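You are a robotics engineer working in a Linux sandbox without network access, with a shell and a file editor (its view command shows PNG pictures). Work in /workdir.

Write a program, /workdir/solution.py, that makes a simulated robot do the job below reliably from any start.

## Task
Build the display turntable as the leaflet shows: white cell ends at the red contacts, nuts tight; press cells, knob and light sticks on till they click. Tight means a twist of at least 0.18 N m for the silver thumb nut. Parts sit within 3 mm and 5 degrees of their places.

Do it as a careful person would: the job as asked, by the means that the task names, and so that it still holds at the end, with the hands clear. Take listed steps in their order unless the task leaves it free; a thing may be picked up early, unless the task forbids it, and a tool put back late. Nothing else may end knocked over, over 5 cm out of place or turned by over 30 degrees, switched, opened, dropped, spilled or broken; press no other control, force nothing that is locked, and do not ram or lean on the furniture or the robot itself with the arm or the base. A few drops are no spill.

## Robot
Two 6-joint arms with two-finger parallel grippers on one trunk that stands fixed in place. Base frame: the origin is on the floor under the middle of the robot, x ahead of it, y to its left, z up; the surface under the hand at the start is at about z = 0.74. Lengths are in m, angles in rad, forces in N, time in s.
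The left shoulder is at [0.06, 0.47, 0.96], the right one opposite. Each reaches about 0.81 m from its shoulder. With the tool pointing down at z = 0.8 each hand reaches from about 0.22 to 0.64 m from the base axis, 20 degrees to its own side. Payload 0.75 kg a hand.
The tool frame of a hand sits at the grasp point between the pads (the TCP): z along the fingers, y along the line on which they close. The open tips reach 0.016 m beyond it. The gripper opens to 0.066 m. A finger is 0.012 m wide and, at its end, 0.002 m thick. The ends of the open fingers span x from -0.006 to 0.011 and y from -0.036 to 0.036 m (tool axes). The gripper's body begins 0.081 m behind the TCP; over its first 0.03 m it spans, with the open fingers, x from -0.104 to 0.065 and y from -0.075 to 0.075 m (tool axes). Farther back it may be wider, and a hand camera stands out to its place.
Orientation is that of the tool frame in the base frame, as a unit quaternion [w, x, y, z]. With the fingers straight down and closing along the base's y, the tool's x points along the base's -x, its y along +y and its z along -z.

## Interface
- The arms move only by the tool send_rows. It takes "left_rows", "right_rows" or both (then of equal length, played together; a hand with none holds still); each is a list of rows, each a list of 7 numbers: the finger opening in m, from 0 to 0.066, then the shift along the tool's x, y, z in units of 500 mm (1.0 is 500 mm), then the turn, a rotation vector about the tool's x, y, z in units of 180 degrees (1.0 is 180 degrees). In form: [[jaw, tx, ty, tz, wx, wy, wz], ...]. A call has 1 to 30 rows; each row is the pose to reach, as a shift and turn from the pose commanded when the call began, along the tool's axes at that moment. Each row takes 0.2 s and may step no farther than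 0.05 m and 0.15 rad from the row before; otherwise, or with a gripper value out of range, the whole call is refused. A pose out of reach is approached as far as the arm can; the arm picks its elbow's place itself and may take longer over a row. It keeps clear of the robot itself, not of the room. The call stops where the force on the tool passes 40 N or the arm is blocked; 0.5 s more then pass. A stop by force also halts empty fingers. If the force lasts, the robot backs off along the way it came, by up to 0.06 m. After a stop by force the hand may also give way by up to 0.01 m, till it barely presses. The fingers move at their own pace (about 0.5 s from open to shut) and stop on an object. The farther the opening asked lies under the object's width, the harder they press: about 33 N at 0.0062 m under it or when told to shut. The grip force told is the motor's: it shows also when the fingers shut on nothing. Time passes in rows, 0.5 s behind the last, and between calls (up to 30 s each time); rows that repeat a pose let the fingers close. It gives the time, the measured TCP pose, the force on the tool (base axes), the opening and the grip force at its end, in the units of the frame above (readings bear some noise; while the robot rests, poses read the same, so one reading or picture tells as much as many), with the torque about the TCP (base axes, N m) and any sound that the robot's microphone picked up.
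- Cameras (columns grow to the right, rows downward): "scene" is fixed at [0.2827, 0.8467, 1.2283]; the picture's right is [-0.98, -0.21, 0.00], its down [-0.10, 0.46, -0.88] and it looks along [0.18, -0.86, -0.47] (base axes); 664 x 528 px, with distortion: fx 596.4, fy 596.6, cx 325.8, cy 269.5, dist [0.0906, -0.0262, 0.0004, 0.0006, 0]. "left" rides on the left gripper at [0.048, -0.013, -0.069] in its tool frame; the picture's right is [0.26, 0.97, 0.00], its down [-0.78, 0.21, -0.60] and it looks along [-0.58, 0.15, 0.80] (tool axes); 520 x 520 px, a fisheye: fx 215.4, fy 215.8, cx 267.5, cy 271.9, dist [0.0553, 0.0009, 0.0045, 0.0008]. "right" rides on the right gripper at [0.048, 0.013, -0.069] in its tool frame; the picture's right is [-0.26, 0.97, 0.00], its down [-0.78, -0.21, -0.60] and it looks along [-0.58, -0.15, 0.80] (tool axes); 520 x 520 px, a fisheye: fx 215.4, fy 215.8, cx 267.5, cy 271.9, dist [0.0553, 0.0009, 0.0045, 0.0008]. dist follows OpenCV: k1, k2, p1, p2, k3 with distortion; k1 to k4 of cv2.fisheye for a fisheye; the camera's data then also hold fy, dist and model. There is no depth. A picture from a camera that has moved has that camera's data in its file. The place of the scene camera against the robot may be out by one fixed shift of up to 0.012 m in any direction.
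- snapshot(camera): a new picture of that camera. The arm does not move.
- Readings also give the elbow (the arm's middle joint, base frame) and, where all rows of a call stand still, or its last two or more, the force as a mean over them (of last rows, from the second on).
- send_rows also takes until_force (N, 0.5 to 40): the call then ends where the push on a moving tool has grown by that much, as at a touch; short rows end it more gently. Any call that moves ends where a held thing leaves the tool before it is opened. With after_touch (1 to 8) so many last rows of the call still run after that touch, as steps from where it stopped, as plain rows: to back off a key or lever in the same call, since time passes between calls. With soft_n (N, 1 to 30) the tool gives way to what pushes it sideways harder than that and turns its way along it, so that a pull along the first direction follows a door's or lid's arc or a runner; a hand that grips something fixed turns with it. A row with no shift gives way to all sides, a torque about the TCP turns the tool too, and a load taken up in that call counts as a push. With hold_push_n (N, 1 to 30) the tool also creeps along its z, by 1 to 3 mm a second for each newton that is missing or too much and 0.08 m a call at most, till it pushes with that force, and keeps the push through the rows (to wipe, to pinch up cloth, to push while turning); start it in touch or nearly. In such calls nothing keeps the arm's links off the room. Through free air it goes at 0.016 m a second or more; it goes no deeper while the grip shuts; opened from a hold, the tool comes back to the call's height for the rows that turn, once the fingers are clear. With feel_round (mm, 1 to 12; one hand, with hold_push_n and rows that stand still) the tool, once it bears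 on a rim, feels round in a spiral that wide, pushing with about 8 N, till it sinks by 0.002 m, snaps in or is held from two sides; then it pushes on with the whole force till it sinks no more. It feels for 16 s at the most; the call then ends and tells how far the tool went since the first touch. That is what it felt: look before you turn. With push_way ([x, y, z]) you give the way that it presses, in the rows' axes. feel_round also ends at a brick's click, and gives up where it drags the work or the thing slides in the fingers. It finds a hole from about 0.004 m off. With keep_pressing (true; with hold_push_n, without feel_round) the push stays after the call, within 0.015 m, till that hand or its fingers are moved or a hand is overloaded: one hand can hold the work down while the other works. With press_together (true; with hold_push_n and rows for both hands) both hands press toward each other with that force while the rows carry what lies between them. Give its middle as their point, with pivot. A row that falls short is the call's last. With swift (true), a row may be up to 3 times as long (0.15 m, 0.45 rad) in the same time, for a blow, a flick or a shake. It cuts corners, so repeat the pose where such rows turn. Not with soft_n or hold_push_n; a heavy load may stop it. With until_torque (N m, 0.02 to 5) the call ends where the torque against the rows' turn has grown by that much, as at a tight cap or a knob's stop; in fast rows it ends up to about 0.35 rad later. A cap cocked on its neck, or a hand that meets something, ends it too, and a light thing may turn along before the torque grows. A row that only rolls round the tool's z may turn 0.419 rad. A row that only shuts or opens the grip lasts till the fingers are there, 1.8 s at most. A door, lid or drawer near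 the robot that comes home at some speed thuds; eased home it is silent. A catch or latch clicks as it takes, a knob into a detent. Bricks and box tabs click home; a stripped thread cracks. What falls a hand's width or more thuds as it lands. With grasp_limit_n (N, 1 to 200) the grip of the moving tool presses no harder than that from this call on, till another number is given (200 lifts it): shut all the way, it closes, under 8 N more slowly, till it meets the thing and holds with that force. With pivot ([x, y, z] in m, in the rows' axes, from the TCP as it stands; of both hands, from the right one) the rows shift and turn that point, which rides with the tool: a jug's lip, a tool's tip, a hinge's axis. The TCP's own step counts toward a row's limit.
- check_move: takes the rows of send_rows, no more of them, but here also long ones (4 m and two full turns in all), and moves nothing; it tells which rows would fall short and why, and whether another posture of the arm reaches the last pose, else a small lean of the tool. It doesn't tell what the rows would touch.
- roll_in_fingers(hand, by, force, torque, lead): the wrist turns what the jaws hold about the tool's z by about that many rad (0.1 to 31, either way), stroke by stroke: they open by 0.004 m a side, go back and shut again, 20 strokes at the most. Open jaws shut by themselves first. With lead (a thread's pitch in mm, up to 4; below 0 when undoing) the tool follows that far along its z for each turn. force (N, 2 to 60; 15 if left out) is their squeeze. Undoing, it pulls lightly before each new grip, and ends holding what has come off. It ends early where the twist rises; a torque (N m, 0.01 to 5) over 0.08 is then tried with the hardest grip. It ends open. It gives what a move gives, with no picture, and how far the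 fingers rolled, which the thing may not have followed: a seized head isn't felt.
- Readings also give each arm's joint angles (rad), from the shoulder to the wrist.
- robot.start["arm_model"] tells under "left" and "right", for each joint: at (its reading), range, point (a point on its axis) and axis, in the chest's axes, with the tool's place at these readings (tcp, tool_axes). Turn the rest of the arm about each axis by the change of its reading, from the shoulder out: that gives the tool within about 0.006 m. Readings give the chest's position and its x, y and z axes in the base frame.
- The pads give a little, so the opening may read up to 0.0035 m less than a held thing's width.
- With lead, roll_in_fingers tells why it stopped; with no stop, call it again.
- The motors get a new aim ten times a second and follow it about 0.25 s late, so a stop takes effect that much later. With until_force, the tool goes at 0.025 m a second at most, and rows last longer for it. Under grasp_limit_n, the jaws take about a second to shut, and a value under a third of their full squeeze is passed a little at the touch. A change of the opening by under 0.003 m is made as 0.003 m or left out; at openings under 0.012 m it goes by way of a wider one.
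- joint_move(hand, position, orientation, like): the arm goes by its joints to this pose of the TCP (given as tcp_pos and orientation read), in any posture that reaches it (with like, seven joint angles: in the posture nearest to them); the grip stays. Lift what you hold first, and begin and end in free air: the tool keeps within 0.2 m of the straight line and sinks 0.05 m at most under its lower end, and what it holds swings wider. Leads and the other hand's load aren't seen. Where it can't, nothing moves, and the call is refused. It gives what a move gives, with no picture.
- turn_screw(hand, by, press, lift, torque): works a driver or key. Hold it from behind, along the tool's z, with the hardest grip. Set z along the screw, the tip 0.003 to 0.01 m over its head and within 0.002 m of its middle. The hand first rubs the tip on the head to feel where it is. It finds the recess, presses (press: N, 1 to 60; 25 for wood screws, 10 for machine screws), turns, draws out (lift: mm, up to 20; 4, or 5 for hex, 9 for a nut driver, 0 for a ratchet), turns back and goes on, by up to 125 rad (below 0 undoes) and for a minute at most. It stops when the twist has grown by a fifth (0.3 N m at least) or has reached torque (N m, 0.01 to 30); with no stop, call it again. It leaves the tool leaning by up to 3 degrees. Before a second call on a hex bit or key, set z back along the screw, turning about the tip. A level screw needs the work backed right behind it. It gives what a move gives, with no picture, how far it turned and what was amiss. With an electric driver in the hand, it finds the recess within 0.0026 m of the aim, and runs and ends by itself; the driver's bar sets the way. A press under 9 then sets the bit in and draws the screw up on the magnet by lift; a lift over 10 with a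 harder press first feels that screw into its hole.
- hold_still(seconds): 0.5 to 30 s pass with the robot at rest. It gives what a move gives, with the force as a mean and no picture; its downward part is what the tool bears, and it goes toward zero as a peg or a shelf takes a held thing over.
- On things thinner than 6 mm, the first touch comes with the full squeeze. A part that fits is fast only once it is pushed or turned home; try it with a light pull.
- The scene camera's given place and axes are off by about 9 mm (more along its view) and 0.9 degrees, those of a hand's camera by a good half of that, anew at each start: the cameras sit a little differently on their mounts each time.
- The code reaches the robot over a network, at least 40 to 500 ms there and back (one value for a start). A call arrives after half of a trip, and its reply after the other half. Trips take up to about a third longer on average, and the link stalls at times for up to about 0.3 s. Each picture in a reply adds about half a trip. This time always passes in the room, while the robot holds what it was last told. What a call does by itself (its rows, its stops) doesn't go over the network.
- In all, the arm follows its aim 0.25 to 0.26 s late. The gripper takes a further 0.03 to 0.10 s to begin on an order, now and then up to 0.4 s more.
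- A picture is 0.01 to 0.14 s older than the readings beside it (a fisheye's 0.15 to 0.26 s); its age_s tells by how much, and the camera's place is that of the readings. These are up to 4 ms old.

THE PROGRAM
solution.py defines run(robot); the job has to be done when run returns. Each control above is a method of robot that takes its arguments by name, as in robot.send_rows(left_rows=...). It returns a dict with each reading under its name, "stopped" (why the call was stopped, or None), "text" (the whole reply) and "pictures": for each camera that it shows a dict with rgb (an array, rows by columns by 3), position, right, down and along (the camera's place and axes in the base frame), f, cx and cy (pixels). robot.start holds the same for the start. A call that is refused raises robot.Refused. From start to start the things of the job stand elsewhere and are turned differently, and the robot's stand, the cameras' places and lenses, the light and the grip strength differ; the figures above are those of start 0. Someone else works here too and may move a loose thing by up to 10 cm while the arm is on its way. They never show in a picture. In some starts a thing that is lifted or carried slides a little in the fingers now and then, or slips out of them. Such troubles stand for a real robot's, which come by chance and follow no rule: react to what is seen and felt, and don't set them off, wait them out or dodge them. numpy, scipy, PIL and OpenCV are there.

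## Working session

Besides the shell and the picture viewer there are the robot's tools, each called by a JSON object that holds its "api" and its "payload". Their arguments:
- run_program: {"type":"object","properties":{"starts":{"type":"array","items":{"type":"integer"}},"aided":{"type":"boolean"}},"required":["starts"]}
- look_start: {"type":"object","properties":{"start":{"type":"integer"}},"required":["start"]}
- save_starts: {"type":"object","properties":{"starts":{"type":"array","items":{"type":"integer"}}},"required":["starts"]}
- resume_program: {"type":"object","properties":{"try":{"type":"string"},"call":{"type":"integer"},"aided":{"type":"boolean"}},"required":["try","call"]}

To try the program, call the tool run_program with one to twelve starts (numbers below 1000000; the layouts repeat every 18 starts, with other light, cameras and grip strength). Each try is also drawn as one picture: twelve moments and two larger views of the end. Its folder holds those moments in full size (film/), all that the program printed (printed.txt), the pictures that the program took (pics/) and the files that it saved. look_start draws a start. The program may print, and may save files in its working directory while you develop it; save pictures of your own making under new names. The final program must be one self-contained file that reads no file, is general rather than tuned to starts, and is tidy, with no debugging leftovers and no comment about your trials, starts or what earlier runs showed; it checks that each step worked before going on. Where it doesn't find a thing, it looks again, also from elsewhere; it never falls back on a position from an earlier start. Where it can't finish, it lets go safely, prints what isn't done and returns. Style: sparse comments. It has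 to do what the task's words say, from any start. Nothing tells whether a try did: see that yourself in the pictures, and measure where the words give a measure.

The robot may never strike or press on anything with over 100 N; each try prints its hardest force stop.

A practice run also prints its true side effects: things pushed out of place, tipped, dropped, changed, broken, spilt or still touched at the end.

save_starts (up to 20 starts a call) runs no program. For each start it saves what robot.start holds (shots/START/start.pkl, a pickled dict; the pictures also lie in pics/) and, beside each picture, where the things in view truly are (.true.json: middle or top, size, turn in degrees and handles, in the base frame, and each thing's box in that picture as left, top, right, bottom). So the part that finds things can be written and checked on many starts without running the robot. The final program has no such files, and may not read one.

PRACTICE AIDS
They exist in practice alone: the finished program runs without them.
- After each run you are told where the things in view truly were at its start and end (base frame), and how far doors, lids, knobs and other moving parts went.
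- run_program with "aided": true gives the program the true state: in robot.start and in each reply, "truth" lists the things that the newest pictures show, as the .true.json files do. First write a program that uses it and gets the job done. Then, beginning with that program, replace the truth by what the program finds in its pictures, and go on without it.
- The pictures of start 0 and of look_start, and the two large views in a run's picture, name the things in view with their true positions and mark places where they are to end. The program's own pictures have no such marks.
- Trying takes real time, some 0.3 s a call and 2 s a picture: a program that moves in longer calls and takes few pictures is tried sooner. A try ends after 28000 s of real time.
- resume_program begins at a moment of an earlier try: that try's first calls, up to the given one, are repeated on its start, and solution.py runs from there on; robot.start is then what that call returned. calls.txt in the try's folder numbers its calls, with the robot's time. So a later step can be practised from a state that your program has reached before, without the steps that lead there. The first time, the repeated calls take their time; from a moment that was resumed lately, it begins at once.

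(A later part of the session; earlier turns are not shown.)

```bash
cd /workdir && cat src/j_bench.py src/k_haul.py
```

```text
# ---------------------------------------------------------------- the bench

MIDDLE = np.array([0.46, 0.03, TABLE_Z])
CALIBRATION_VIEWS = [(-0.1, 0, 0.17, 0, 0), (-0.02, 0, 0.13, 0.55, 0), (-0.06, 0.04, 0.15, 0.1, 1.6),
                     (-0.06, -0.04, 0.15, 0.3, -1.6), (-0.2, 0, 0.17, 0.7, 0), (-0.08, 0, 0.12, 0, 0.3)]
GLANCES = np.array([(0, 0, 0), (0.09, 0, 0), (-0.05, 0.07, 0), (-0.05, -0.07, 0)])


def reaching(hand, p, tilt=0.0, spin=0.0):
    """Tool pose at p that leans no more than it must."""
    for lean in np.arange(tilt, 1.1, 0.02):
        T = hand.aimed(p, lean, spin)
        q = inverse(hand.sign, T)
        if q is not None and q[2] > 0.6:
            return T
    return hand.raised(T, 0)


def watching(hand, point, distance, tilt=0.25, spin=0.0):
    """Tool pose from which the camera has the point in the clear part of its picture."""
    for lean in np.arange(tilt, 1.2, 0.04):
        T = hand.aimed(point, lean, spin)
        T[:3, 3] -= T[:3, :3] @ (hand.mount[:3, 3] + distance * np.array([-0.12, 0, 1]))
        q = inverse(hand.sign, T)
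        if q is not None and q[2] > 0.55:
            break
    return hand.raised(T, 0)


def on_floor(p):
    return np.array([p[0], p[1], TABLE_Z])


class Bench:
    """What stands where on the table, and the way of the hands over it."""

    def __init__(self, robot):
        self.robot, self.hands = robot, {side: Hand(robot, side) for side in ('left', 'right')}
        self.rig, self.loose, self.held, self.out = Rig(), [], None, set()
        self.front, self.gap = None, None

    def scene(self):
        return self.rig.scene() + [(PARTS[name].body, T) for name, T in self.loose]

    def places(self, kind):
        return [T for name, T in self.loose if name == kind]

    def route(self, hand, T):
        """The way to T, just high enough to pass over everything."""
        load = np.array([[0, 0, 0.018]])
        if self.held and self.held[0] is hand:
            load = np.vstack([load, apply(inv(self.held[2]), self.held[1].body.corners())])
        load = np.vstack([load @ at[:3, :3].T for at in (hand.tool, T)])
        line, top = np.linspace(hand.tool[:2, 3], T[:2, 3], 20), TABLE_Z + (0.035 if self.gap else 0.105)
        for body, at in self.scene():
            corners = apply(at, body.corners())
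            middle = corners[:, :2].mean(0)
            if norm(line - middle).min() < norm(corners[:, :2] - middle).max() + norm(load[:, :2]).max() + 0.04:
                top = max(top, corners[:, 2].max())
        return hand.route(T, top + 0.018 - load[:, 2].min())

    def park(self, *hands):
        hands = [hand for hand in hands if hand.side in self.out]
        if hands:
            play({hand: hand.plan(self.route(hand, hand.home)) for hand in hands})
        self.out -= {hand.side for hand in hands}

    def travel(self, hand, T):
        self.park(*(other for other in self.hands.values() if other is not hand))
        self.out.add(hand.side)
        hand.follow(self.route(hand, T))

    def watch(self, hand, point, distance, tilt=0.25, spin=0.0):
        self.travel(hand, watching(hand, point, distance, tilt, spin))
        return hand.look()

    def find_base(self, hand, centre):
        for aside in GLANCES:
            found = self.rig.search(self.watch(hand, on_floor(centre) + aside, 0.34), centre + aside, 0.17)
            if found:
                self.rig.T = found.T
                return
        raise Trouble('the base is nowhere to be seen')

    def calibrate(self):
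        """Learns the true posture of both arms from views of the base."""
        for _ in range(3):
            self.find_base(self.hands['right'], MIDDLE)
            sights = []
            for hand in self.hands['right'], self.hands['left']:
                out = unit((self.rig.T[:3, 3] - shoulder(hand.sign)) * [1, 1, 0])
                for k, (along, across, height, tilt, spin) in enumerate(CALIBRATION_VIEWS):
                    p = on_floor(self.rig.T[:3, 3]) + along * out + across * np.cross(UP, out) + height * UP
                    self.travel(hand, reaching(hand, p, tilt, spin))
                    view = hand.look()
                    found = self.rig.fit(view, self.rig.T, 9, 2.5)
                    if found.score < 0.6:
                        found = self.rig.search(view, self.rig.T[:3, 3], 0.08) or found
                    found = self.rig.fit(view, found.T, 3, 1.5)
                    if found.score > 0.5:
                        sights.append((hand, view.q, found.seen))
                        self.rig.T, miss = calibrate(self.hands.values(), sights)
            note('calibrated', len(sights), miss, self.rig.T[:2, 3], yaw_of(self.rig.T) / DEG)
            if len(sights) > 9 and miss < 3:
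                return
        raise Trouble('the cameras cannot be calibrated')

    def missing(self, kind):
        return max(sum(name == kind for name, _ in STEPS), 1) - self.rig.count(kind) - len(self.places(kind))

    def detect(self, views, kind, centre, reach):
        """Adds what the views show of a kind of part near centre, as far as any is missing."""
        part, wanted, scene = PARTS[kind], self.missing(kind), self.scene()
        known = [item for item in scene if item[0] not in (LEFT_TRAY, RIGHT_TRAY)]
        grounds = [WOOD, SLATE if part.side == 'left' else GREY][:2 if part.grips else 1]
        rise, lean = (3, 3) if kind in ('deck', 'platter') else (0.3, 0.2) if part.grips else (0.05, 0.02)
        found = []
        for view in views if wanted > 0 else ():
            for _, T in spot(view, part.body, part.rests, grounds, centre, reach, known)[:wanted + (6 if kind == 'stick' else 2)]:
                fit = locate(view, part.body, T, [3, 3, rise], [lean, lean, 6 if len(part.rests) > 1 else 0.1], scene)
                if fit.score > 0.45 and fit.count > 20:
                    found.append((fit.score + 0.5 * max(evidence(view, part.body, fit.T, scene), -0.6), fit.T))
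        if wanted > 0: note('detect', kind, [(round(s, 2), (T[:2, 3] / MM).round()) for s, T in distinct(found, 0.02)[:wanted + 1]])
        self.loose += [(kind, T) for _, T in distinct(found, 0.02)[:wanted]]

    def survey(self, hand):
        """Finds a hand's tray and the parts on it."""
        kinds, tray = [kind for kind, part in PARTS.items() if part.side == hand.side], f'{hand.side} tray'
        for aside in GLANCES:
            centre = np.array([0.44, 0.02 + 0.29 * hand.sign, TABLE_Z]) + aside
            views = [self.watch(hand, centre, 0.38)]
            for kind in kinds[:kinds.index(tray) + 1]:
                self.detect(views, kind, centre + [0.04, 0, 0], 0.18 if kind == tray else 0.27)
            if self.places(tray):
                break
        else:
            raise Trouble(f'the {tray} is nowhere to be seen')
        centre = self.places(tray)[0][:3, 3]
        views.append(self.watch(hand, centre + [0.07, 0, 0], 0.3))
        for kind in kinds:
            self.detect(views, kind, centre, 0.24)

    def measure_lane(self, hand):
        """Finds the room between the trays and how near the table's edge the base may stand."""
        right, left = (apply(self.places(kind)[0], PARTS[kind].body.corners()) for kind in ('right tray', 'left tray'))
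        self.gap = right[:, 1].max(), left[:, 1].min()
        for x in (0.29, 0.33, 0.25):
            edge = table_edge(self.watch(hand, on_floor((x, np.mean(self.gap))), 0.3, 0.1), np.mean(self.gap), self.scene())
            if edge is not None:
                break
        else:
            edge = max(left[:, 0].min(), right[:, 0].min()) - 0.03
        self.front = max(edge + 0.095, 0.365)
        note('lane', self.gap, edge, left[:, 0].min(), right[:, 0].min())

    def explore(self):
        for hand in self.hands.values():
            hand.jump(hand.joints(lifted(hand.home, 0.03)))
        self.calibrate()
        for hand in self.hands.values():
            self.survey(hand)
        self.measure_lane(self.hands['right'])

    def search(self, kind, near):
        """Looks for a part around near, then on its tray and around the base, each time from another side."""
        hand = self.hands[PARTS[kind].side]
        centres = [near, self.places(f'{hand.side} tray')[0][:3, 3], self.rig.T[:3, 3]]
        for aside, spin in zip(GLANCES, (0, 0, 0.9, -0.9)):
            for centre in centres:
                self.detect([self.watch(hand, on_floor(centre) + aside, 0.28, 0.25, spin)], kind, centre + aside, 0.19)
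                if self.places(kind):
                    return
        raise Trouble(f'the {PARTS[kind].name} is nowhere to be seen')


# ---------------------------------------------------------------- moving the base

SWING = 58 * DEG
LAG = np.array([0.1, 0.08, 0.06, 0.01, 0.03, 0.01])


class Porter(Bench):
    """Slides and turns the base, as the arms reach only part of it where it stands."""

    def lane(self, yaw):
        """The range of y in which the base, so turned, clears both trays."""
        half = 0.105 * abs(np.sin(yaw)) + 0.085 * abs(np.cos(yaw)) + 0.016
        middle = np.mean(self.gap)
        return min(self.gap[0] + half, middle), max(self.gap[1] - half, middle)

    def stretch(self, T, steps):
        """How hard it is to reach the seats of these steps with the base at T."""
        cost = 0
        for kind, at in steps:
            part, p = PARTS[kind], (T @ at)[:3, 3]
            over = {hand.side: max(norm((p - shoulder(hand.sign))[:2]) - 0.565, 0) / part.leeway for hand in self.hands.values()}
            cost += min(over['left'] ** 2, over['right'] ** 2 + 0.3) if kind == 'nut' else over[part.side] ** 2
        return cost

    def stance(self, steps):
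        """The best pose of the base for these steps, counting the work of turning it."""
        now = yaw_of(self.rig.T)
        poses = [on_table(self.front, y, yaw) for yaw in now + np.arange(-180, 180, 3) * DEG for y in np.linspace(*self.lane(yaw), 5)]
        return min(poses, key=lambda T: self.stretch(T, steps) + 0.25 * abs(wrap(yaw_of(T) - now)))

    def glide(self, place, turn):
        start, yaw = self.rig.T[:2, 3], yaw_of(self.rig.T)
        poses = []
        for t in np.linspace(0, 1, int(max(norm(place - start) / 0.008, abs(turn) / 0.06)) + 3):
            x, y = start + t * (place - start)
            poses.append(on_table(x, y + (np.clip(y, *self.lane(yaw + t * turn)) - y) * min(5 * t, 1), yaw + t * turn))
        return poses

    def handle(self, hand, spot, poses, least):
        """The tool's pose on the base that holds an upright spot through these poses, its pads facing the pull."""
        way, middle = [apply(T, np.array([*spot[:2], 0]) * MM) for T in poses], len(poses) // 2
        out, pull = way[middle] - shoulder(hand.sign), unit(way[middle + 1] - way[middle - 1])
        heading = (np.arctan2(out[1], out[0]) - yaw_of(poses[middle])) / DEG
        holds = [grip(*spot[:3], heading + aside, tilt) for tilt in range(least, 46, 4) for aside in range(-45, 46, 15)]
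        costs = [max(strain(hand, T @ hold, 0.025) for T in poses[::4] + poses[-1:]) - 1.5 * (pull @ (poses[middle] @ hold)[:3, 1]) ** 2
                 for hold in holds]
        if min(costs) == np.inf:
            raise Trouble('the base is out of reach')
        return holds[np.argmin(costs)]

    def haul(self, spots, place, turn):
        """Slides and turns the base, each hand holding its spot (x, y, floor, width)."""
        hands, top = list(spots), self.rig.T[2, 3] + 0.115
        holds = {hand: self.handle(hand, spot, self.glide(place, turn), 24 * (len(spots) - 1)) for hand, spot in spots.items()}
        self.park(*(hand for hand in self.hands.values() if hand not in hands))
        self.out |= {hand.side for hand in hands}
        play({hand: hand.plan(self.route(hand, hand.raised(self.rig.T @ holds[hand], top))) for hand in hands})
        for hand, spot in spots.items():
            if not self.rig.see(hand.look()):
                raise Trouble('the base has moved')
            T = self.rig.T @ holds[hand]
            hand.jaw = spot[3] * MM + 0.014
            above = hand.raised(T, top - 0.03)
            hand.follow(hand.path(hand.tool, above) + hand.path(above, T), 0.02)
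            hand.settle(T, 1.2 * MM, 2)
            hand.set_jaw(0)
            note('handle', hand.side, hand.miss(T) / MM, hand.width / MM, np.arccos(-T[2, 2]) / DEG)
        poses = self.glide(place, turn)
        holds = {hand: inv(poses[0]) @ hand.tool for hand in hands}
        lag = {hand: hand.aim - hand.q for hand in hands}
        guesses = [self.rig.T]
        for stretch in filter(len, np.split(np.array(poses[1:]), [2, 4, *range(7, len(poses), 3)]) + [poses[-1:]]):
            paths = {hand: [hand.joints(T @ holds[hand]) + lag[hand] for T in stretch] for hand in hands}
            play({hand: hand.ramp(hand.aim, path[0], 0.015) + path[1:] for hand, path in paths.items()})
            T = np.mean([hand.tool @ inv(holds[hand]) for hand in hands], 0)
            guesses.append(on_table(*T[:2, 3], yaw_of(T)))
            lag = {hand: np.clip(hand.aim - hand.q, -LAG, LAG) for hand in hands}
        play({hand: hand.ramp(hand.aim, hand.slack(), 0.02) for hand in hands})
        set_jaws({hand: spot[3] * MM + 0.014 for hand, spot in spots.items()})
        play({hand: hand.plan(hand.path(hand.tool, hand.raised(hand.tool, top))) for hand in hands})
        set_jaws(dict.fromkeys(hands, OPEN))
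        view = hands[0].look()
        for self.rig.T in guesses[:-5:-1]:
            if self.rig.see(view, 10, 6):
                note('after haul', (self.rig.T - poses[-1])[:3, 3] / MM, wrap(yaw_of(self.rig.T) - yaw_of(poses[-1])) / DEG)
                return
        raise Trouble('lost the base')

    def arrange(self, steps):
        """Brings the base to where the seats of these steps are within reach."""
        left, right = self.hands.values()
        goal = self.stance(steps)
        note('stance', goal[:2, 3], yaw_of(goal) / DEG, self.stretch(goal, steps), self.stretch(self.rig.T, steps))
        for _ in range(8):
            place, rest = goal[:2, 3], wrap(yaw_of(goal) - yaw_of(self.rig.T))
            if self.stretch(self.rig.T, steps) < self.stretch(goal, steps) + 0.6:
                break
            if abs(rest) < 3 * DEG or self.rig.T[0, 3] > self.front + 0.03:
                hand = min(left, right, key=lambda hand: norm(self.rig.T[:3, 3] - shoulder(hand.sign)))
                self.haul({hand: (0, 0, 26, 6)}, place, 0)
                continue
            angles = [(wrap(yaw_of(self.rig.T) + np.arctan2(y, x) - np.pi / 2), x, y) for x, y in POSTS]
            strokes = [(np.clip(a + rest, -SWING, SWING) - a, x, y) for a, x, y in angles if abs(a) < SWING + 0.02]
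            turn, x, y = max(strokes, key=lambda stroke: stroke[0] / rest)
            self.haul({left: (x, y, 26, 14), right: (-x, -y, 26, 14)}, place, turn)
```

```bash
cd /workdir && cat src/l_build.py dev/hooks.py dev/x6.py dev/x7.py dev/mk.sh dev/lv.py dev/dz.py dev/env.py
```

```text
# ---------------------------------------------------------------- handling parts

PECKS = np.array([(-0.7, 0), (-0.7, 0.8), (-0.7, -0.8), (-1.5, 0), (-1.5, 1.7), (-1.5, -1.7), (0.5, 0), (-0.7, 0)]) * MM
TURN, PITCH = 2 * np.pi, 1 * MM


class Builder(Porter):
    def choose(self, hand, part, T, target):
        """The hold that suits both the pick at T and the seat at target, with the twins of both poses."""
        options, scene = [], self.scene()
        for hold in part.grips:
            first, source = best_twin(hand, part, T, hold, scene, 0.025, part.width + 0.012)
            if first < min([np.inf] + [option[0] for option in options]):
                second, goal = best_twin(hand, part, target, hold, scene, part.entry + 0.012, part.width + 0.007)
                options.append((first + second, hold, source, goal))
        if not options or min(option[0] for option in options) == np.inf:
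            raise Trouble(f'no way to hold the {part.name}')
        return min(options, key=lambda option: option[0])[1:]

    def refit(self, view, shift=(2, 0.4, 1.5), turn=(1, 3, 1)):
        """Measures how the held part sits in the fingers."""
        hand, part, hold = self.held
        camera = hand.camera(view.q)
        scene = [(body, inv(camera) @ at) for body, at in [(TABLE, TABLE_TOP)] + self.scene()]
        doubt = freedom(inv(hand.mount) @ pose(PINCH), np.array(shift) * MM, np.array(turn) * DEG)
        found = view.fit_body(part.body, inv(hand.mount) @ inv(hold), doubt, scene)
        fitted = inv(hand.mount @ found.T)
        log_fit(view, part.body, found, self.scene())
        note('  in hand', found.score, found.count, (inv(fitted) - inv(hold))[:3, 3] / MM, rotvec(fitted[:3, :3].T @ hold[:3, :3]) / DEG)
        if found.score > 0.4:
            self.held = hand, part, fitted
        return found

    def fetch(self, kind, at, hand=None):
        """Picks up a part of this kind; returns the twin of its seat that suits the hold."""
        part = PARTS[kind]
        hand, near = hand or self.hands[part.side], self.rig.T[:3, 3]
        for _ in range(6):
            if not self.places(kind):
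                self.search(kind, near)
            guess = self.places(kind)[0]
            self.loose = [item for item in self.loose if item[1] is not guess]
            hold, T, goal = self.choose(hand, part, guess, self.rig.T @ at)
            self.travel(hand, hand.raised(T @ hold, (T @ hold)[2, 3] + 0.035))
            lean = 3 if kind == 'platter' else 1
            found = locate(hand.look(), part.body, T, [4, 4, 1], [lean, lean, 5 if len(part.rests) > 1 else 0.1], self.scene())
            note('pick', part.name, found.score, found.count, (found.T - T)[:3, 3] / MM, rotvec(found.T[:3, :3] @ T[:3, :3].T) / DEG, 'lean', np.arccos(-(T @ hold)[2, 2]) / DEG)
            near = T[:3, 3]
            if found.score < 0.45:
                self.search(kind, near)
            elif self.pick(hand, part, found.T, hold):
                return inv(self.rig.T) @ goal
        raise Trouble(f'the {part.name} cannot be picked up')

    def pick(self, hand, part, T, hold):
        hand.jaw = min(part.width + 0.012, OPEN)
        hand.follow(hand.path(hand.tool, lifted(T @ hold, 0.022)) + hand.path(lifted(T @ hold, 0.022), T @ hold))
        hand.settle(T @ hold, 1 * MM, 3)
        hand.set_jaw(0)
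        note('  gripped', hand.miss(T @ hold) / MM, hand.width / MM)
        if -4.5 * MM < hand.width - part.width < 2.5 * MM:
            hold = inv(T) @ hand.tool
            hold[:3, 3] += hold[:3, 1] * inv(hold)[1, 3]
            self.held = hand, part, hold
        else:
            hand.set_jaw(part.width + 0.012)
        hand.line(lifted(hand.tool, 0.025))
        if not self.held:
            hand.set_jaw(OPEN)
        return bool(self.held)

    def sight(self, at):
        """Measures the held part and the base afresh; returns the tool pose that seats the part."""
        hand, part, hold = self.held
        view = hand.look()
        self.refit(view)
        before = self.rig.T
        seen = self.rig.see(view, others=[(part.body, hand.tool @ inv(self.held[2]))])
        note('  base', seen, LOG[-1]['score'], LOG[-1]['count'], (self.rig.T @ at - before @ at)[:3, 3] / MM)
        return self.rig.T @ at @ self.held[2]

    def feel(self, hand, T, axes, line, entry):
        """Slides the part to and fro over its seat, bearing lightly; true once it sinks."""
        way = 1
        for k in range(9):
            along, across, height = axes @ hand.miss(T)
            self.rim = max(self.rim, hand.tool[2, 3])
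            if height < entry - 3.3 * MM or hand.tool[2, 3] < self.rim - 1.6 * MM:
                return True
            if along > 1.6 * MM:
                way = -1
            elif way < 0 and along < -2.2 * MM:
                break
            step = np.array([way * 1.4 * MM, np.clip(line - across, -MM, MM)]) * (k > 0)
            hand.rub([[*(step @ axes[:2, :2]), 0]])
            note('    rub', axes @ hand.miss(T) / MM, hand.force)
        return False

    def lower(self, at):
        """Sets the held part into its seat, feeling for it wherever it lands on the rim."""
        hand, part, hold = self.held
        T, self.rim = self.rig.T @ at @ hold, 0
        self.travel(hand, lifted(T, part.entry + 0.012))
        out = unit((T[:3, 3] - shoulder(hand.sign)) * [1, 1, 0])
        axes = np.array([out, np.cross(UP, out), UP])
        for k, aside in enumerate(PECKS):
            T = self.sight(at)
            aim = pose(T[:3, 3] + (aside - [1.5 * MM * (part.body is NUT), 0]) @ axes[:2], T[:3, :3])
            hand.line(lifted(aim, part.entry + 0.004))
            hand.settle(lifted(aim, part.entry + 0.004), 1.2 * MM, 1)
            over = axes @ hand.miss(T) / MM
            hand.line(lifted(aim, part.entry - 0.004), 0.004)
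            note('  peck', over, axes @ hand.miss(T) / MM, hand.force)
            if self.feel(hand, T, axes, aside[1], part.entry):
                return T
            hand.line(lifted(hand.tool, 0.013))
        raise Trouble(f'the {part.name} does not go into its seat')

    def sink(self, hand, T):
        """Lets the part down the rest of the way, as its seat guides it."""
        if hand.miss(T)[2] > 3 * MM:
            hand.line(lifted(hand.tool, -hand.miss(T)[2]), 0.005)
            note('  down', hand.miss(T) / MM, hand.force)
        for force in (4, 6, 8):
            if hand.miss(T)[2] > 1 * MM:
                hand.bear(force)
                note('  sink', hand.miss(T) / MM, hand.force)

    def screw(self, hand, left):
        """Turns the held nut, which is about this angle from its seat, until it is tight.

        Near the end it goes in small steps, since a tight nut is wrung out of the fingers."""
        first, last = 2.0 * hand.sign, -2.9 * hand.sign
        centre, aim, twists = hand.tool[:3, 3], hand.bearing(3), []
        while left > -3 * TURN:
            while True:
                side, before = hand.tool[:3, 1], hand.q[5]
                centre = centre + side * (side @ (hand.tool[:3, 3] - centre))
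                if abs(last - hand.aim[5]) < 0.05:
                    break
                rise = np.array(twists[-3:]) - np.median(twists[:7]) if twists else np.zeros(1)
                if rise[-1] > 0.27 or rise.min() > 0.2:
                    note('  tight', left / TURN, np.median(twists[:7]), np.array(twists[-5:]) * 100)
                    return
                step = max(left - 0.5 * TURN, 0.3 if rise[-1] < 0.08 else 0.15)
                hand.roll(hand.aim[5] - hand.sign * min(step, abs(last - hand.aim[5])), aim)
                left -= abs(hand.q[5] - before)
                centre[2] -= abs(hand.q[5] - before) / TURN * PITCH
                twists.append(hand.torque[2])
            hand.set_jaw(0.034)
            hand.roll(first, hand.slack())
            hand.settle(hand.aimed(centre, 0, -hand.sign * first), 0.8 * MM, 3)
            hand.set_jaw(0)
            if hand.width < 0.02:
                raise Trouble('the nut has come off its stud')
            aim = hand.slack()
        raise Trouble('the nut does not come tight')

    def hand_over(self):
        """Puts a nut down on the deck, where the right hand can take it."""
        spots = [seat(48 * i, 42 * j, 50) for i in SIDES for j in SIDES]
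        at = self.fetch('nut', min(spots, key=lambda at: max(span(hand, self.rig.T @ at) for hand in self.hands.values())))
        hand = self.held[0]
        self.travel(hand, lifted(self.rig.T @ at @ self.held[2], 0.02))
        T = self.sight(at)
        hand.line(T, 0.005)
        self.sink(hand, T)
        self.release()
        self.loose.insert(0, ('nut', self.rig.T @ at))

    def install(self, kind, at):
        part = PARTS[kind]
        hand = self.hands[part.side]
        if kind == 'nut' and span(hand, self.rig.T @ at) > max(span(self.hands['right'], self.rig.T @ at), 0.575):
            self.hand_over()
            hand = self.hands['right']
        if kind == 'deck':
            self.rig.see(self.watch(hand, self.rig.T[:3, 3], 0.22))
        at = self.fetch(kind, at, hand)
        hand.heard = ''
        T = self.lower(at)
        checkpoint(self, 'entered')
        if kind == 'nut':
            self.screw(hand, 6.25 * TURN)
        else:
            self.sink(hand, T)
        for force in (9, 13) if part.click else ():
            if not hand.heard:
                hand.bear(force)
                note('  push', hand.miss(T) / MM, hand.force)
        self.release()
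        if part.click and not hand.heard:
            corners = apply(self.rig.T @ at, part.body.corners())
            self.press(hand, np.r_[corners[:, :2].mean(0), corners[:, 2].max()], 30)
        self.check(hand, part, at)
        self.rig.built.append((kind, at))
        checkpoint(self, f'done {len(self.rig.built) - 1}')

    def release(self):
        hand, part, hold = self.held
        hand.relax()
        hand.set_jaw(part.width + 0.007)
        self.held = None
        hand.line(lifted(hand.tool, 0.025))
        hand.set_jaw(OPEN)

    def press(self, hand, top, force):
        """Presses on a point with the fingertips."""
        R = hand.tool[:3, :3]
        T = pose(top - R @ TIP, R)
        hand.jaw = 0.008
        hand.line(lifted(T, 0.008))
        hand.settle(lifted(T, 0.008), 1 * MM, 2)
        hand.line(lifted(T, -0.002), 0.006)
        note('  touch', hand.miss(T) / MM, hand.force)
        for share in (0.4, 0.6, 0.8, 1):
            if not hand.heard:
                hand.bear(share * force)
                note('  bear', share * force, hand.miss(T) / MM, hand.force)
        hand.relax()
        hand.line(lifted(T, 0.02))
        hand.set_jaw(OPEN)

    def check(self, hand, part, at):
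        view = hand.look()
        seen = self.rig.see(view, others=[(part.body, self.rig.T @ at)])
        found = locate(view, part.body, self.rig.T @ at, [2, 2, 4], [3, 3, 3], self.scene())
        D = inv(self.rig.T) @ found.T
        note('  check', seen, found.score, found.count, (D - at)[:3, 3] / MM, rotvec(D[:3, :3] @ at[:3, :3].T) / DEG)


# ================================================================ DEV ONLY
import pickle, time, io, os, traceback
np.set_printoptions(precision=2, suppress=True, linewidth=220)


def _fmt(a):
    if isinstance(a, (float, np.floating)):
        return f'{a:.3g}' if abs(a) < 100 else f'{a:.0f}'
    if isinstance(a, np.ndarray):
        return '[' + ' '.join(_fmt(float(x)) if abs(x) < 0.95 and a.size < 3 else f'{x:.1f}' for x in a.ravel()) + ']'
    if isinstance(a, (list, tuple)):
        return '(' + ' '.join(map(_fmt, a)) + ')'
    return str(a)


class Proxy:
    def __init__(self, robot, calls=0):
        self.robot, self.start, self.Refused, self.calls, self.t = robot, robot.start, robot.Refused, calls, 0
        self.truth = robot.start.get('truth', [])
        self.last = robot.start

    def __getattr__(self, name):
        def call(**k):
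            o = getattr(self.robot, name)(**k)
            self.calls += 1
            self.t = o.get('t', self.t)
            self.last = o
            if o.get('truth'):
                self.truth = o['truth']
            txt = o.get('text', '')
            extra = [l for l in txt.split('\n') if l and not any(l.startswith(x) for x in ('t:', 'left', 'right', 'chest'))]
            key = (name, ''.join(c for c in ' '.join(extra) if not c.isdigit() and c not in '-.'))
            if name != 'snapshot' and (o.get('stopped') or extra):
                print(f'   #{self.calls} {name}:', ' | '.join(extra)[:300])
            SEEN.add(key)
            return o
        return call


PROXY, SEEN = [None], set()
LOG = []


def note(*a):
    print(f'{PROXY[0].calls}@{PROXY[0].t:.0f}', *map(_fmt, a))


_locate = locate


def locate(view, body, T, shift, turn, others=()):
    f = _locate(view, body, T, shift, turn, others)
    name = next((k for k, v in globals().items() if v is body), '?')
    LOG.append(dict(call=view.call, name=name, prior=T, T=f.T, seen=f.seen, score=f.score, count=f.count, shift=shift, turn=turn,
                    others=[(next((k for k, v in globals().items() if v is b), '?'), at) for b, at in others]))
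    return f


def log_fit(view, body, f, others):
    name = next((k for k, v in globals().items() if v is body), '?')
    LOG.append(dict(call=view.call, name=name, T=view.hand.camera(view.q) @ f.T, seen=f.T, score=f.score, count=f.count,
                    others=[(next((k for k, v in globals().items() if v is b), '?'), at) for b, at in others]))


_look = Hand.look
VIEWS = {}


def _dev_look(self):
    v = _look(self)
    v.call = PROXY[0].calls
    pic = PROXY[0].last['pictures'][self.side]
    VIEWS[v.call] = dict(side=self.side, pic={k: (cv2.imencode('.png', x)[1] if k == 'rgb' else x) for k, x in pic.items()}, q=v.q,
                         cam=self.camera(v.q), mount=self.mount, w=self.width, truth=PROXY[0].truth)
    return v


Hand.look = _dev_look


def _flat(o, memo):
    if isinstance(o, Proxy): return ('@', 'robot')
    if isinstance(o, Part): return ('@', 'part', next(k for k, v in PARTS.items() if v is o))
    if isinstance(o, Body): return ('@', 'body', next(k for k, v in globals().items() if v is o))
    if isinstance(o, (Hand, Rig, Bench, Fit, View)):
        if id(o) in memo: return ('@', 'ref', id(o))
        memo.add(id(o))
        d = dict(hand=o.hand, q=o.q) if isinstance(o, View) else o.__dict__
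        return ('@', 'obj', id(o), type(o).__name__, {k: _flat(v, memo) for k, v in d.items()})
    if isinstance(o, (list, tuple)): return type(o)(_flat(x, memo) for x in o)
    if isinstance(o, dict): return {k: _flat(v, memo) for k, v in o.items()}
    return o


def _unflat(o, memo):
    if isinstance(o, tuple) and len(o) > 1 and isinstance(o[0], str) and o[0] == '@':
        if o[1] == 'robot': return PROXY[0]
        if o[1] == 'part': return PARTS[o[2]]
        if o[1] == 'body': return globals()[o[2]]
        if o[1] == 'ref': return memo[o[2]]
        x = memo[o[2]] = object.__new__(globals()[o[3]])
        for k, v in o[4].items(): x.__dict__[k] = _unflat(v, memo)
        return x
    if isinstance(o, (list, tuple)): return type(o)(_unflat(x, memo) for x in o)
    if isinstance(o, dict): return {k: _unflat(v, memo) for k, v in o.items()}
    return o


def checkpoint(job, label=''):
    pickle.dump(_flat(job, set()), open(f'state_{PROXY[0].calls}.pkl', 'wb'))
    print(f'== checkpoint {PROXY[0].calls} t={PROXY[0].t:.0f} {label}')


def restore(robot, folder, call):
    PROXY[0] = Proxy(robot, call)
    job = _unflat(pickle.load(open(f'/workdir/runs/{folder}/state_{call}.pkl', 'rb')), {})
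    return job


def truths(name, truth=None):
    return [t for t in (truth or PROXY[0].truth) if t['name'] == name]


def run(robot):
    PROXY[0] = Proxy(robot)
    try:
        main(robot)
    except Exception:
        print(traceback.format_exc()[-900:])
    pickle.dump((LOG, VIEWS), open('log.pkl', 'wb')); pickle.dump(MOVES, open('moves.pkl', 'wb'))


def take(job, i):
    kind, at = STEPS[i]; part = PARTS[kind]; hand = job.hands[part.side]
    at = job.fetch(kind, at)
    return hand, part, at


MOVES = []
_play = play


def play(plans, **k):
    before = {a: (a.q.copy(), a.aim.copy()) for a in plans}
    ok = _play(plans, **k)
    for a in plans:
        MOVES.append(dict(call=PROXY[0].calls, t=PROXY[0].t, side=a.side, q0=before[a][0], aim0=before[a][1], aims=np.array(plans[a]), q=a.q.copy(), ok=ok,
                          force=a.force, torque=a.torque, w=a.width, offset=a.offset))
    return ok


def said(n=400):
    txt = PROXY[0].last.get('text', '')
    print('   >', ' | '.join(l for l in txt.split('\n') if l and not any(l.startswith(x) for x in ('t:', 'left', 'right', 'chest')))[:n])


def tell(name, side):
    o = PROXY[0].snapshot(camera=side)
    print('   truth', [(t['centre'], t['tilt'], t['yaw']) for t in o['truth'] if t['name'] == name])


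def finish(job, i, hand, part, at):
    job.check(hand, part, at); job.rig.built.append((STEPS[i][0], at)); checkpoint(job, f'done {i}')


def catch_up(job, folder, call):
    """after restore from an earlier checkpoint: take the arms' state at this call"""
    PROXY[0].calls = call
    for m in pickle.load(open(f'/workdir/runs/{folder}/moves.pkl', 'rb')):
        if m['call'] <= call:
            h = job.hands[m['side']]; h.aim = m['aims'][-1]; h.q = m['q']
    for h in job.hands.values():
        if f'{h.side}_tcp_pos' in PROXY[0].start: h.read(PROXY[0].start)


def main(robot):
    job = Builder(PROXY[0])
    job.explore(); checkpoint(job, 'explored')
    tr = PROXY[0].start['truth']
    print([(t['name'][-6:], t['centre'][:2]) for t in tr if t['name'] in ('turntable base', 'plywood deck', 'gear motor')])
    for i in range(7):
        if i in (0, 1, 3): job.arrange([STEPS[:1], STEPS[1:3], 0, STEPS[3:]][i]); checkpoint(job, 'arranged')
        if i == 6: job.rig.see(job.watch(job.hands['left'], job.rig.T[:3, 3], 0.22))
        hand, part, at = take(job, i)
        job.lower(at); job.release()
        if part.click: job.press(hand, apply(job.rig.T, at[:3, 3] + 0.0125 * UP), 24)
        finish(job, i, hand, part, at)


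def main(robot):
    job = restore(robot, '037_start0', 530)
    for kind, at in STEPS[len(job.rig.built):]: job.install(kind, at)
    job.park(*job.hands.values())
#!/bin/bash
# mk.sh script.py : solution.py = pieces + dev hooks + script
cd /workdir; cat src/[a-y]_*.py dev/hooks.py "$@" > solution.py; python3 -c "import ast;ast.parse(open('solution.py').read())"
"""lv.py run call [call...] : overlays of the fits logged for these snapshot calls -> dev/m1.png"""
from env import *
import sys
def load(run):
    return pickle.load(open(glob.glob(f'/workdir/runs/{run}*/log.pkl')[0],'rb'))
def getview(v):
    pic=dict(v['pic']); pic['rgb']=cv2.imdecode(pic['rgb'],1)
    return View(pic,finger_blockers(v['mount'],v['w']))
def show(run,calls,h=170,s=1.6,cols=3,out='/workdir/dev/m1.png',c=(267,272),bare=False):
    LOG,V=load(run); ims=[];labs=[]
    for k in calls:
        k=max(x for x in V if x<=k); v=V[k]; view=getview(v); items=[]; lab=f'{k}'
        last={}
        for l in LOG:
            if l['call']==k: last[(l['name'],tuple((l['T'][:2,3]*40).round()))]=l
        for l in last.values():
            back=inv(v['cam'])
            oth=[(TABLE,back@TABLE_TOP)]+[(globals()[n],back@at) for n,at in l['others'] if n!='?']
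            if l['name']!='?': items.append((view.edges(globals()[l['name']],l['seen'],oth),l['seen'])); lab+=f" {l['name'][:5]} {l['score']:.2f}"
        ims.append(overlay(view,[] if bare else items,c,h,s)); labs.append(lab)
    mont(ims,out,min(cols,len(ims)),labs)
if __name__=='__main__':
    a=[x for x in sys.argv[2:] if '=' not in x]; kw={x.split('=')[0]:eval(x.split('=')[1]) for x in sys.argv[2:] if '=' in x}
    show(sys.argv[1],[int(x) for x in a],**kw)
"""load a run's views with the calibrated hands of a checkpoint"""
from lv import *
class H:
    def camera(s,q): return forward(s.sign,q+s.offset)[0]@s.mount
def runviews(run,state=None):
    LOG,V=load(run); d=glob.glob(f'/workdir/runs/{run}*')[0]
    fs=sorted(glob.glob(d+'/state_*.pkl'),key=lambda f:int(f.split('_')[-1][:-4]))
    st=pickle.load(open(fs[0] if state is None else d+f'/state_{state}.pkl','rb'))[4]; hands={}
    for k,h in st['hands'].items():
        hands[k]=H(); hands[k].__dict__.update(h[4])
    def view(k):
        k=max(x for x in V if x<=k); v=V[k]; w=getview(v); w.hand=hands[v['side']]; w.q=v['q']; w.call=k; w.truth=v['truth']; return w
    return view,st,LOG
import sys,glob,pickle
sys.path.insert(0,'/workdir/dev')
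open('/tmp/all_src.py','w').write(''.join(open(_f).read() for _f in sorted(glob.glob('/workdir/src/[a-y]_*.py')))); exec(compile(open('/tmp/all_src.py').read(),'/tmp/all_src.py','exec'))
def note(*a): pass
def log_fit(*a): pass
from mont import mont,crop
from mont import norm as bright
np.set_printoptions(precision=2,suppress=True,linewidth=200)
def quat_R(q): return Rotation.from_quat([q[1],q[2],q[3],q[0]]).as_matrix()
def overlay(view,items,c=(267,265),h=130,s=2):
    im=crop(bright(view.rgb),c,h,s)
    for e,T in items:
        if not len(e): continue
        uv=view.lens.project(apply(T,e.points)); gap,cl=view.offsets(e,uv,1.5)
        for p,g,k in zip(uv,gap,cl):
            q=(p-np.array(c)+h)*s+(s-1)/2
            cv2.circle(im,(int(q[0]*16),int(q[1]*16)),int(16*(0.6 if s<3 else 1.0)),(0,255,0) if (k>0.3 and abs(g)<0.9) else (255,0,0),-1,cv2.LINE_AA,4)
    return im
```

```bash
cd /workdir && ls runs | tail -15; cut -c1-170 runs/038_start0/printed.txt | head -230
```

```text
027_start16
027_start31
027_start5
027_start8
028_start5
029_start0
030_start0
031_start0
032_start0
033_start0
034_start0
035_start0
036_start0
037_start0
038_start0
533@886 pick thumb nut 0.794 45 [-2.9 1.9 0.2] [-0.2 -0.3 0.0] lean 0.00893
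536@891   gripped [-0.0 -0.6 -0.7] 23.1
540@898   in hand 0.619 34 [-0.7 -0.2 0.5] [0.1 1.1 0.0]
540@898   base True 0.787 374 [-1.0 2.1 -0.2]
543@902   peck [-1.7 -0.1 12.7] [-3.0 -0.4 7.8] [-4.4 6.8 4.6]
544@904     rub [-2.9 -0.3 7.7] [-0.5 2.6 6.3]
545@905     rub [-1.5 -0.1 5.3] [0.2 -0.9 8.3]
== checkpoint 545 t=905 entered
602@1013   tight 0.0109 0.07 [8.0 13.0 21.0 28.0 37.0]
608@1020   check True 0.832 45 [-0.3 -0.2 -0.9] [0.6 1.1 0.0]
== checkpoint 608 t=1020 done 9
611@1026 pick thumb nut 0.821 45 [-3.5 1.9 0.2] [-0.1 -0.2 0.0] lean 0.00629
615@1031   gripped [1.1 -0.6 -0.6] 23.1
619@1037   in hand 0.778 34 [-1.0 -0.2 0.1] [0.1 1.0 0.0]
619@1037   base True 0.8 498 [0.1 -0.3 0.0]
628@1055 pick thumb nut 0.976 45 [-1.8 -5.9 -0.9] [-0.1 0.0 -0.0] lean 0.362
632@1061   gripped [-0.4 -0.8 -2.3] 24.8
636@1067   in hand 0.555 38 [0.3 -0.1 -0.4] [-0.1 -0.8 0.0]
636@1067   base True 0.808 227 [1.0 -2.6 0.2]
639@1072   peck [-3.7 0.1 11.2] [-4.5 0.0 6.8] [-8.2 -8.3 5.4]
640@1073     rub [-3.8 0.0 6.7] [-3.6 -2.0 6.1]
641@1074     rub [-2.5 -0.0 6.7] [-1.1 -1.8 7.6]
642@1075     rub [-1.8 0.0 6.7] [-8.9 -9.3 8.4]
643@1076     rub [-1.6 -0.0 6.7] [-8.0 -7.7 8.3]
644@1077     rub [-0.8 -0.2 6.8] [-2.7 -3.7 8.9]
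645@1078     rub [0.9 0.8 4.1] [-3.5 -5.0 6.0]
== checkpoint 645 t=1078 entered
715@1201   tight -0.21 0.07 [23.0 24.0 28.0 31.0 32.0]
721@1207   check True 0.878 43 [-1.5 -0.9 1.6] [1.2 -1.2 0.0]
== checkpoint 721 t=1207 done 10
725@1220 pick wheel 0.955 44 [-2.2 3.0 -0.3] [-0.0 0.1 -0.0] lean 2
730@1227   gripped [0.6 0.6 -0.3] 14.7
734@1234   in hand 0.582 22 [-0.5 -0.1 0.8] [0.1 -0.3 -0.2]
734@1234   base True 0.701 473 [-0.7 2.0 -0.2]
737@1238   peck [-3.2 -1.0 6.2] [-1.0 -0.6 0.4] [1.0 0.3 2.8]
== checkpoint 737 t=1238 entered
743@1245   check True 1 24 [-0.1 -0.2 -0.3] [-0.0 -1.0 -0.3]
== checkpoint 743 t=1245 done 11
746@1254 pick wheel 0.997 49 [-1.6 2.5 -0.1] [0.0 0.2 -1.0] lean 2
748@1257   gripped [-0.4 -0.5 -1.0] 14.7
752@1264   in hand 0.802 24 [-0.4 -0.0 1.5] [-0.1 -0.3 0.0]
752@1264   base True 0.806 387 [-0.1 -0.3 0.0]
755@1269   peck [-0.2 -0.3 9.3] [-0.8 1.1 2.1] [0.9 0.6 2.5]
756@1270     rub [-1.1 -0.1 -0.8] [0.0 -1.3 2.4]
== checkpoint 756 t=1270 entered
762@1276   check True 0.733 29 [0.3 -0.8 1.9] [-1.8 -0.0 -0.0]
== checkpoint 762 t=1276 done 12
765@1282 pick wheel 0.979 47 [-2.5 3.3 -0.2] [-0.0 0.2 -0.2] lean 2
769@1289   gripped [0.7 0.5 -0.2] 14.7
773@1296   in hand 0.715 22 [-0.5 -0.0 1.2] [0.0 -0.2 -0.1]
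773@1296   base True 0.765 387 [0.6 0.6 0.3]
776@1301   peck [-2.8 0.1 6.0] [-0.4 -0.0 0.9] [-3.9 5.3 0.6]
== checkpoint 776 t=1301 entered
782@1307   check True 0.855 28 [-0.3 0.6 0.1] [-0.0 -0.2 -1.0]
== checkpoint 782 t=1307 done 13
785@1314 pick wheel 0.932 44 [-1.5 3.0 -0.2] [-0.0 -0.1 0.6] lean 2
790@1321   gripped [2.9 0.2 -0.5] 14.7
795@1333   in hand 0.804 24 [0.3 -0.2 0.5] [0.1 -0.0 -0.0]
795@1333   base True 0.754 400 [-1.0 1.3 0.0]
797@1336   peck [-1.1 -0.6 7.5] [-0.4 -0.2 -0.5] [-3.8 4.7 2.8]
== checkpoint 797 t=1336 entered
803@1343   check True 0.813 31 [0.6 -0.5 1.2] [-0.8 0.0 0.1]
== checkpoint 803 t=1343 done 14
807@1351 pick knob 0.626 50 [-1.1 0.6 -0.8] [-0.1 -0.3 0.0] lean 0.0106
809@1355   gripped [-0.5 -0.9 -0.0] 18.5
813@1362   in hand 0.765 22 [0.2 0.3 0.6] [-0.5 0.6 -0.0]
813@1362   base True 0.71 268 [0.2 -3.0 -0.1]
815@1365   peck [-1.0 0.5 13.5] [-0.6 -0.5 6.0] [-1.3 -2.6 0.8]
== checkpoint 815 t=1365 entered
816@1367   down [0.5 0.1 1.6] [1.0 3.3 9.2]
817@1368   sink [0.4 0.1 1.6] [-2.0 -2.1 8.6]
818@1369   sink [0.3 -0.1 1.7] [-2.2 -4.0 9.8]
819@1370   sink [0.4 0.0 1.5] [1.4 4.4 14.9]
820@1371   push [0.5 0.0 1.5] [-1.1 -0.4 14.2]
   #821 send_rows: heard: snap
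821@1372   push [0.2 -0.2 0.3] [0.5 0.5 17.2]
827@1379   check True 0.853 51 [-0.1 -0.1 0.1] [0.1 -0.2 0.0]
== checkpoint 827 t=1379 done 15
830@1386 pick platter 0.844 124 [-1.3 1.4 -0.4] [0.2 -0.4 0.0] lean 8.57
835@1393   gripped [1.8 1.3 -1.3] 41.8
839@1401   in hand 0.49 101 [0.4 0.5 0.6] [-0.8 -0.5 0.2]
839@1401   base True 0.674 141 [0.2 0.9 0.2]
842@1406   peck [-1.3 -1.2 9.8] [0.6 -0.9 1.3] [-0.2 -1.8 0.9]
== checkpoint 842 t=1406 entered
843@1407   sink [0.9 0.8 0.1] [2.0 3.3 7.8]
849@1413   check True 0.834 122 [-1.1 -0.1 0.8] [0.8 0.8 0.0]
== checkpoint 849 t=1413 done 16
853@1425 pick light stick 0.844 105 [-2.1 -1.6 -0.9] [-0.4 0.0 -0.0] lean 16
857@1431   gripped [1.8 -1.2 3.8] 14.5
861@1438   in hand 0.668 80 [-1.5 1.0 -1.3] [-1.3 -0.7 0.3]
861@1438   base True 0.555 117 [0.6 0.9 -0.6]
863@1442   peck [-0.5 -0.4 12.6] [1.3 -0.4 8.5] [-1.9 1.4 9.3]
864@1443     rub [1.4 -0.4 8.5] [-1.1 1.2 8.7]
865@1444     rub [3.3 -0.0 8.8] [0.0 0.3 8.2]
866@1445     rub [3.5 -0.0 8.7] [3.7 -3.7 6.3]
867@1446     rub [3.5 -0.0 8.8] [3.2 -4.2 7.4]
868@1447     rub [3.4 0.0 8.8] [2.8 -3.5 5.5]
869@1448     rub [3.3 -0.0 8.8] [2.8 -3.9 5.8]
870@1449     rub [3.3 0.0 8.8] [3.5 -3.7 6.2]
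871@1450     rub [3.1 0.0 8.8] [3.2 -4.2 6.3]
872@1451     rub [3.1 0.0 8.8] [3.6 -3.4 5.2]
875@1453   in hand 0.632 80 [2.2 -0.8 -1.2] [0.6 2.3 -0.3]
875@1453   base True 0.524 111 [0.1 -0.4 0.0]
877@1456   peck [-0.0 1.1 14.1] [2.0 1.9 8.8] [-0.2 1.4 9.2]
878@1458     rub [2.2 1.9 8.7] [1.9 -2.4 9.0]
879@1459     rub [2.1 2.0 8.7] [3.3 -1.4 4.6]
880@1460     rub [2.0 1.9 8.8] [4.6 -3.5 6.6]
881@1461     rub [2.0 2.0 8.8] [4.4 -2.4 6.9]
882@1462     rub [1.7 1.7 8.7] [3.4 -0.8 6.8]
883@1463     rub [1.2 1.7 8.7] [4.8 -3.5 6.1]
884@1464     rub [1.2 1.7 8.7] [4.9 -2.6 6.4]
885@1465     rub [1.1 1.7 8.7] [4.4 -2.1 5.9]
886@1466     rub [1.0 1.7 8.7] [4.2 -3.0 6.3]
889@1468   in hand 0.591 82 [2.0 -0.2 -1.1] [0.1 2.1 -0.1]
889@1468   base True 0.502 111 [-0.2 0.6 -0.0]
892@1472   peck [-0.7 -0.9 10.2] [-0.0 -0.8 9.3] [-2.6 1.8 10.0]
893@1473     rub [-0.0 -0.8 9.3] [2.0 -2.5 8.8]
894@1474     rub [1.3 -0.7 9.3] [0.3 -0.7 7.4]
895@1475     rub [2.1 -0.8 9.1] [0.5 0.0 6.6]
896@1476     rub [2.2 -0.7 9.1] [2.7 -3.4 6.6]
897@1477     rub [1.6 -0.5 9.1] [1.4 -2.4 5.3]
898@1478     rub [1.6 -0.6 9.1] [2.0 -2.0 6.3]
899@1479     rub [1.6 -0.5 9.1] [2.6 -2.7 7.4]
900@1480     rub [1.6 -0.5 9.1] [2.0 -2.6 8.0]
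901@1481     rub [1.4 -0.6 9.2] [1.1 -2.2 7.8]
904@1484   in hand 0.707 86 [1.9 -0.1 -1.0] [0.0 2.2 -0.1]
904@1484   base True 0.508 111 [0.1 -0.2 0.1]
906@1487   peck [-1.0 -0.6 12.2] [1.3 -0.2 9.3] [-0.2 -0.8 8.9]
907@1488     rub [1.3 -0.1 9.2] [1.9 -1.8 9.3]
908@1489     rub [2.5 -0.1 9.2] [-0.6 0.6 7.0]
909@1490     rub [2.7 -0.0 9.2] [1.5 -1.4 7.3]
910@1491     rub [2.6 0.1 9.2] [1.1 -1.7 7.4]
911@1492     rub [2.6 0.1 9.2] [1.5 -2.5 6.5]
912@1493     rub [2.6 0.1 9.2] [1.6 -2.8 7.3]
913@1494     rub [2.6 0.1 9.2] [0.5 -1.2 6.8]
914@1495     rub [2.6 0.0 9.2] [1.6 -1.8 6.6]
915@1496     rub [2.6 0.1 9.2] [4.7 -4.1 6.7]
918@1498   in hand 0.673 89 [0.3 0.1 -0.1] [-0.1 0.5 0.1]
918@1498   base True 0.478 126 [-0.1 -0.0 0.2]
921@1503   peck [-2.1 1.8 10.7] [-1.1 1.5 6.0] [-2.0 1.4 9.2]
== checkpoint 921 t=1503 entered
922@1504   down [1.2 0.4 4.1] [-3.1 3.0 10.9]
923@1505   sink [1.2 0.4 3.8] [-0.2 -0.4 11.1]
924@1506   sink [1.1 0.6 3.6] [1.4 -2.6 11.6]
925@1508   sink [1.1 0.5 3.1] [0.3 -0.2 13.4]
   #926 send_rows: heard: snap
926@1509   push [0.8 1.3 0.4] [2.8 -2.4 8.2]
932@1515   check True 0.654 108 [-0.6 -1.7 -0.2] [-3.5 0.7 -0.0]
== checkpoint 932 t=1515 done 17
935@1521 pick light stick 0.861 98 [0.3 -1.1 -1.1] [-0.3 -0.2 -0.0] lean 8.01
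937@1525   gripped [-1.0 -0.2 -2.8] 14.5
941@1534   in hand 0.648 71 [0.6 0.2 -0.1] [-0.5 -0.1 0.1]
941@1534   base True 0.638 197 [-1.7 0.5 -0.5]
944@1538   peck [-0.2 1.3 8.9] [0.5 1.9 8.0] [-1.6 4.6 8.0]
945@1540     rub [0.4 1.9 8.0] [3.5 -5.5 8.5]
946@1541     rub [1.8 1.4 7.7] [2.9 -3.6 9.9]
947@1542     rub [0.1 0.8 7.0] [-0.8 -0.4 4.0]
948@1543     rub [-1.5 0.4 5.7] [0.4 -1.6 5.3]
== checkpoint 948 t=1543 entered
949@1544   down [-0.5 1.8 3.0] [4.0 -5.3 10.1]
950@1545   sink [-0.7 2.2 3.0] [3.9 -5.8 9.8]
951@1547   sink [-1.0 2.4 2.8] [3.5 -4.9 12.4]
952@1548   sink [-1.0 2.4 2.5] [2.9 -5.2 13.3]
953@1549   push [-1.1 2.8 2.4] [4.4 -6.6 13.4]
   #954 send_rows: heard: snap
954@1550   push [-1.3 4.1 -1.2] [4.1 -6.5 14.8]
960@1557   check True 0.48 97 [0.4 -0.5 -4.0] [-1.0 -1.1 0.0]
== checkpoint 960 t=1557 done 18
963@1564 pick backdrop 0.746 96 [-2.2 2.0 0.1] [-0.5 0.1 -0.1] lean 12
968@1572   gripped [1.2 2.5 3.3] 2.7
972@1579   in hand 0.855 34 [-2.0 -0.1 1.1] [-0.2 0.7 -0.6]
972@1579   base True 0.63 180 [0.5 -1.8 0.0]
975@1583   peck [-0.5 0.2 11.4] [-1.2 0.3 4.8] [-3.4 4.0 0.5]
== checkpoint 975 t=1583 entered
976@1585   down [-0.5 1.0 -0.2] [-0.5 -0.1 2.4]
982@1591   check False 0.497 91 [-1.2 -7.4 -1.6] [0.9 -4.9 -3.0]
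== checkpoint 982 t=1591 done 19
```

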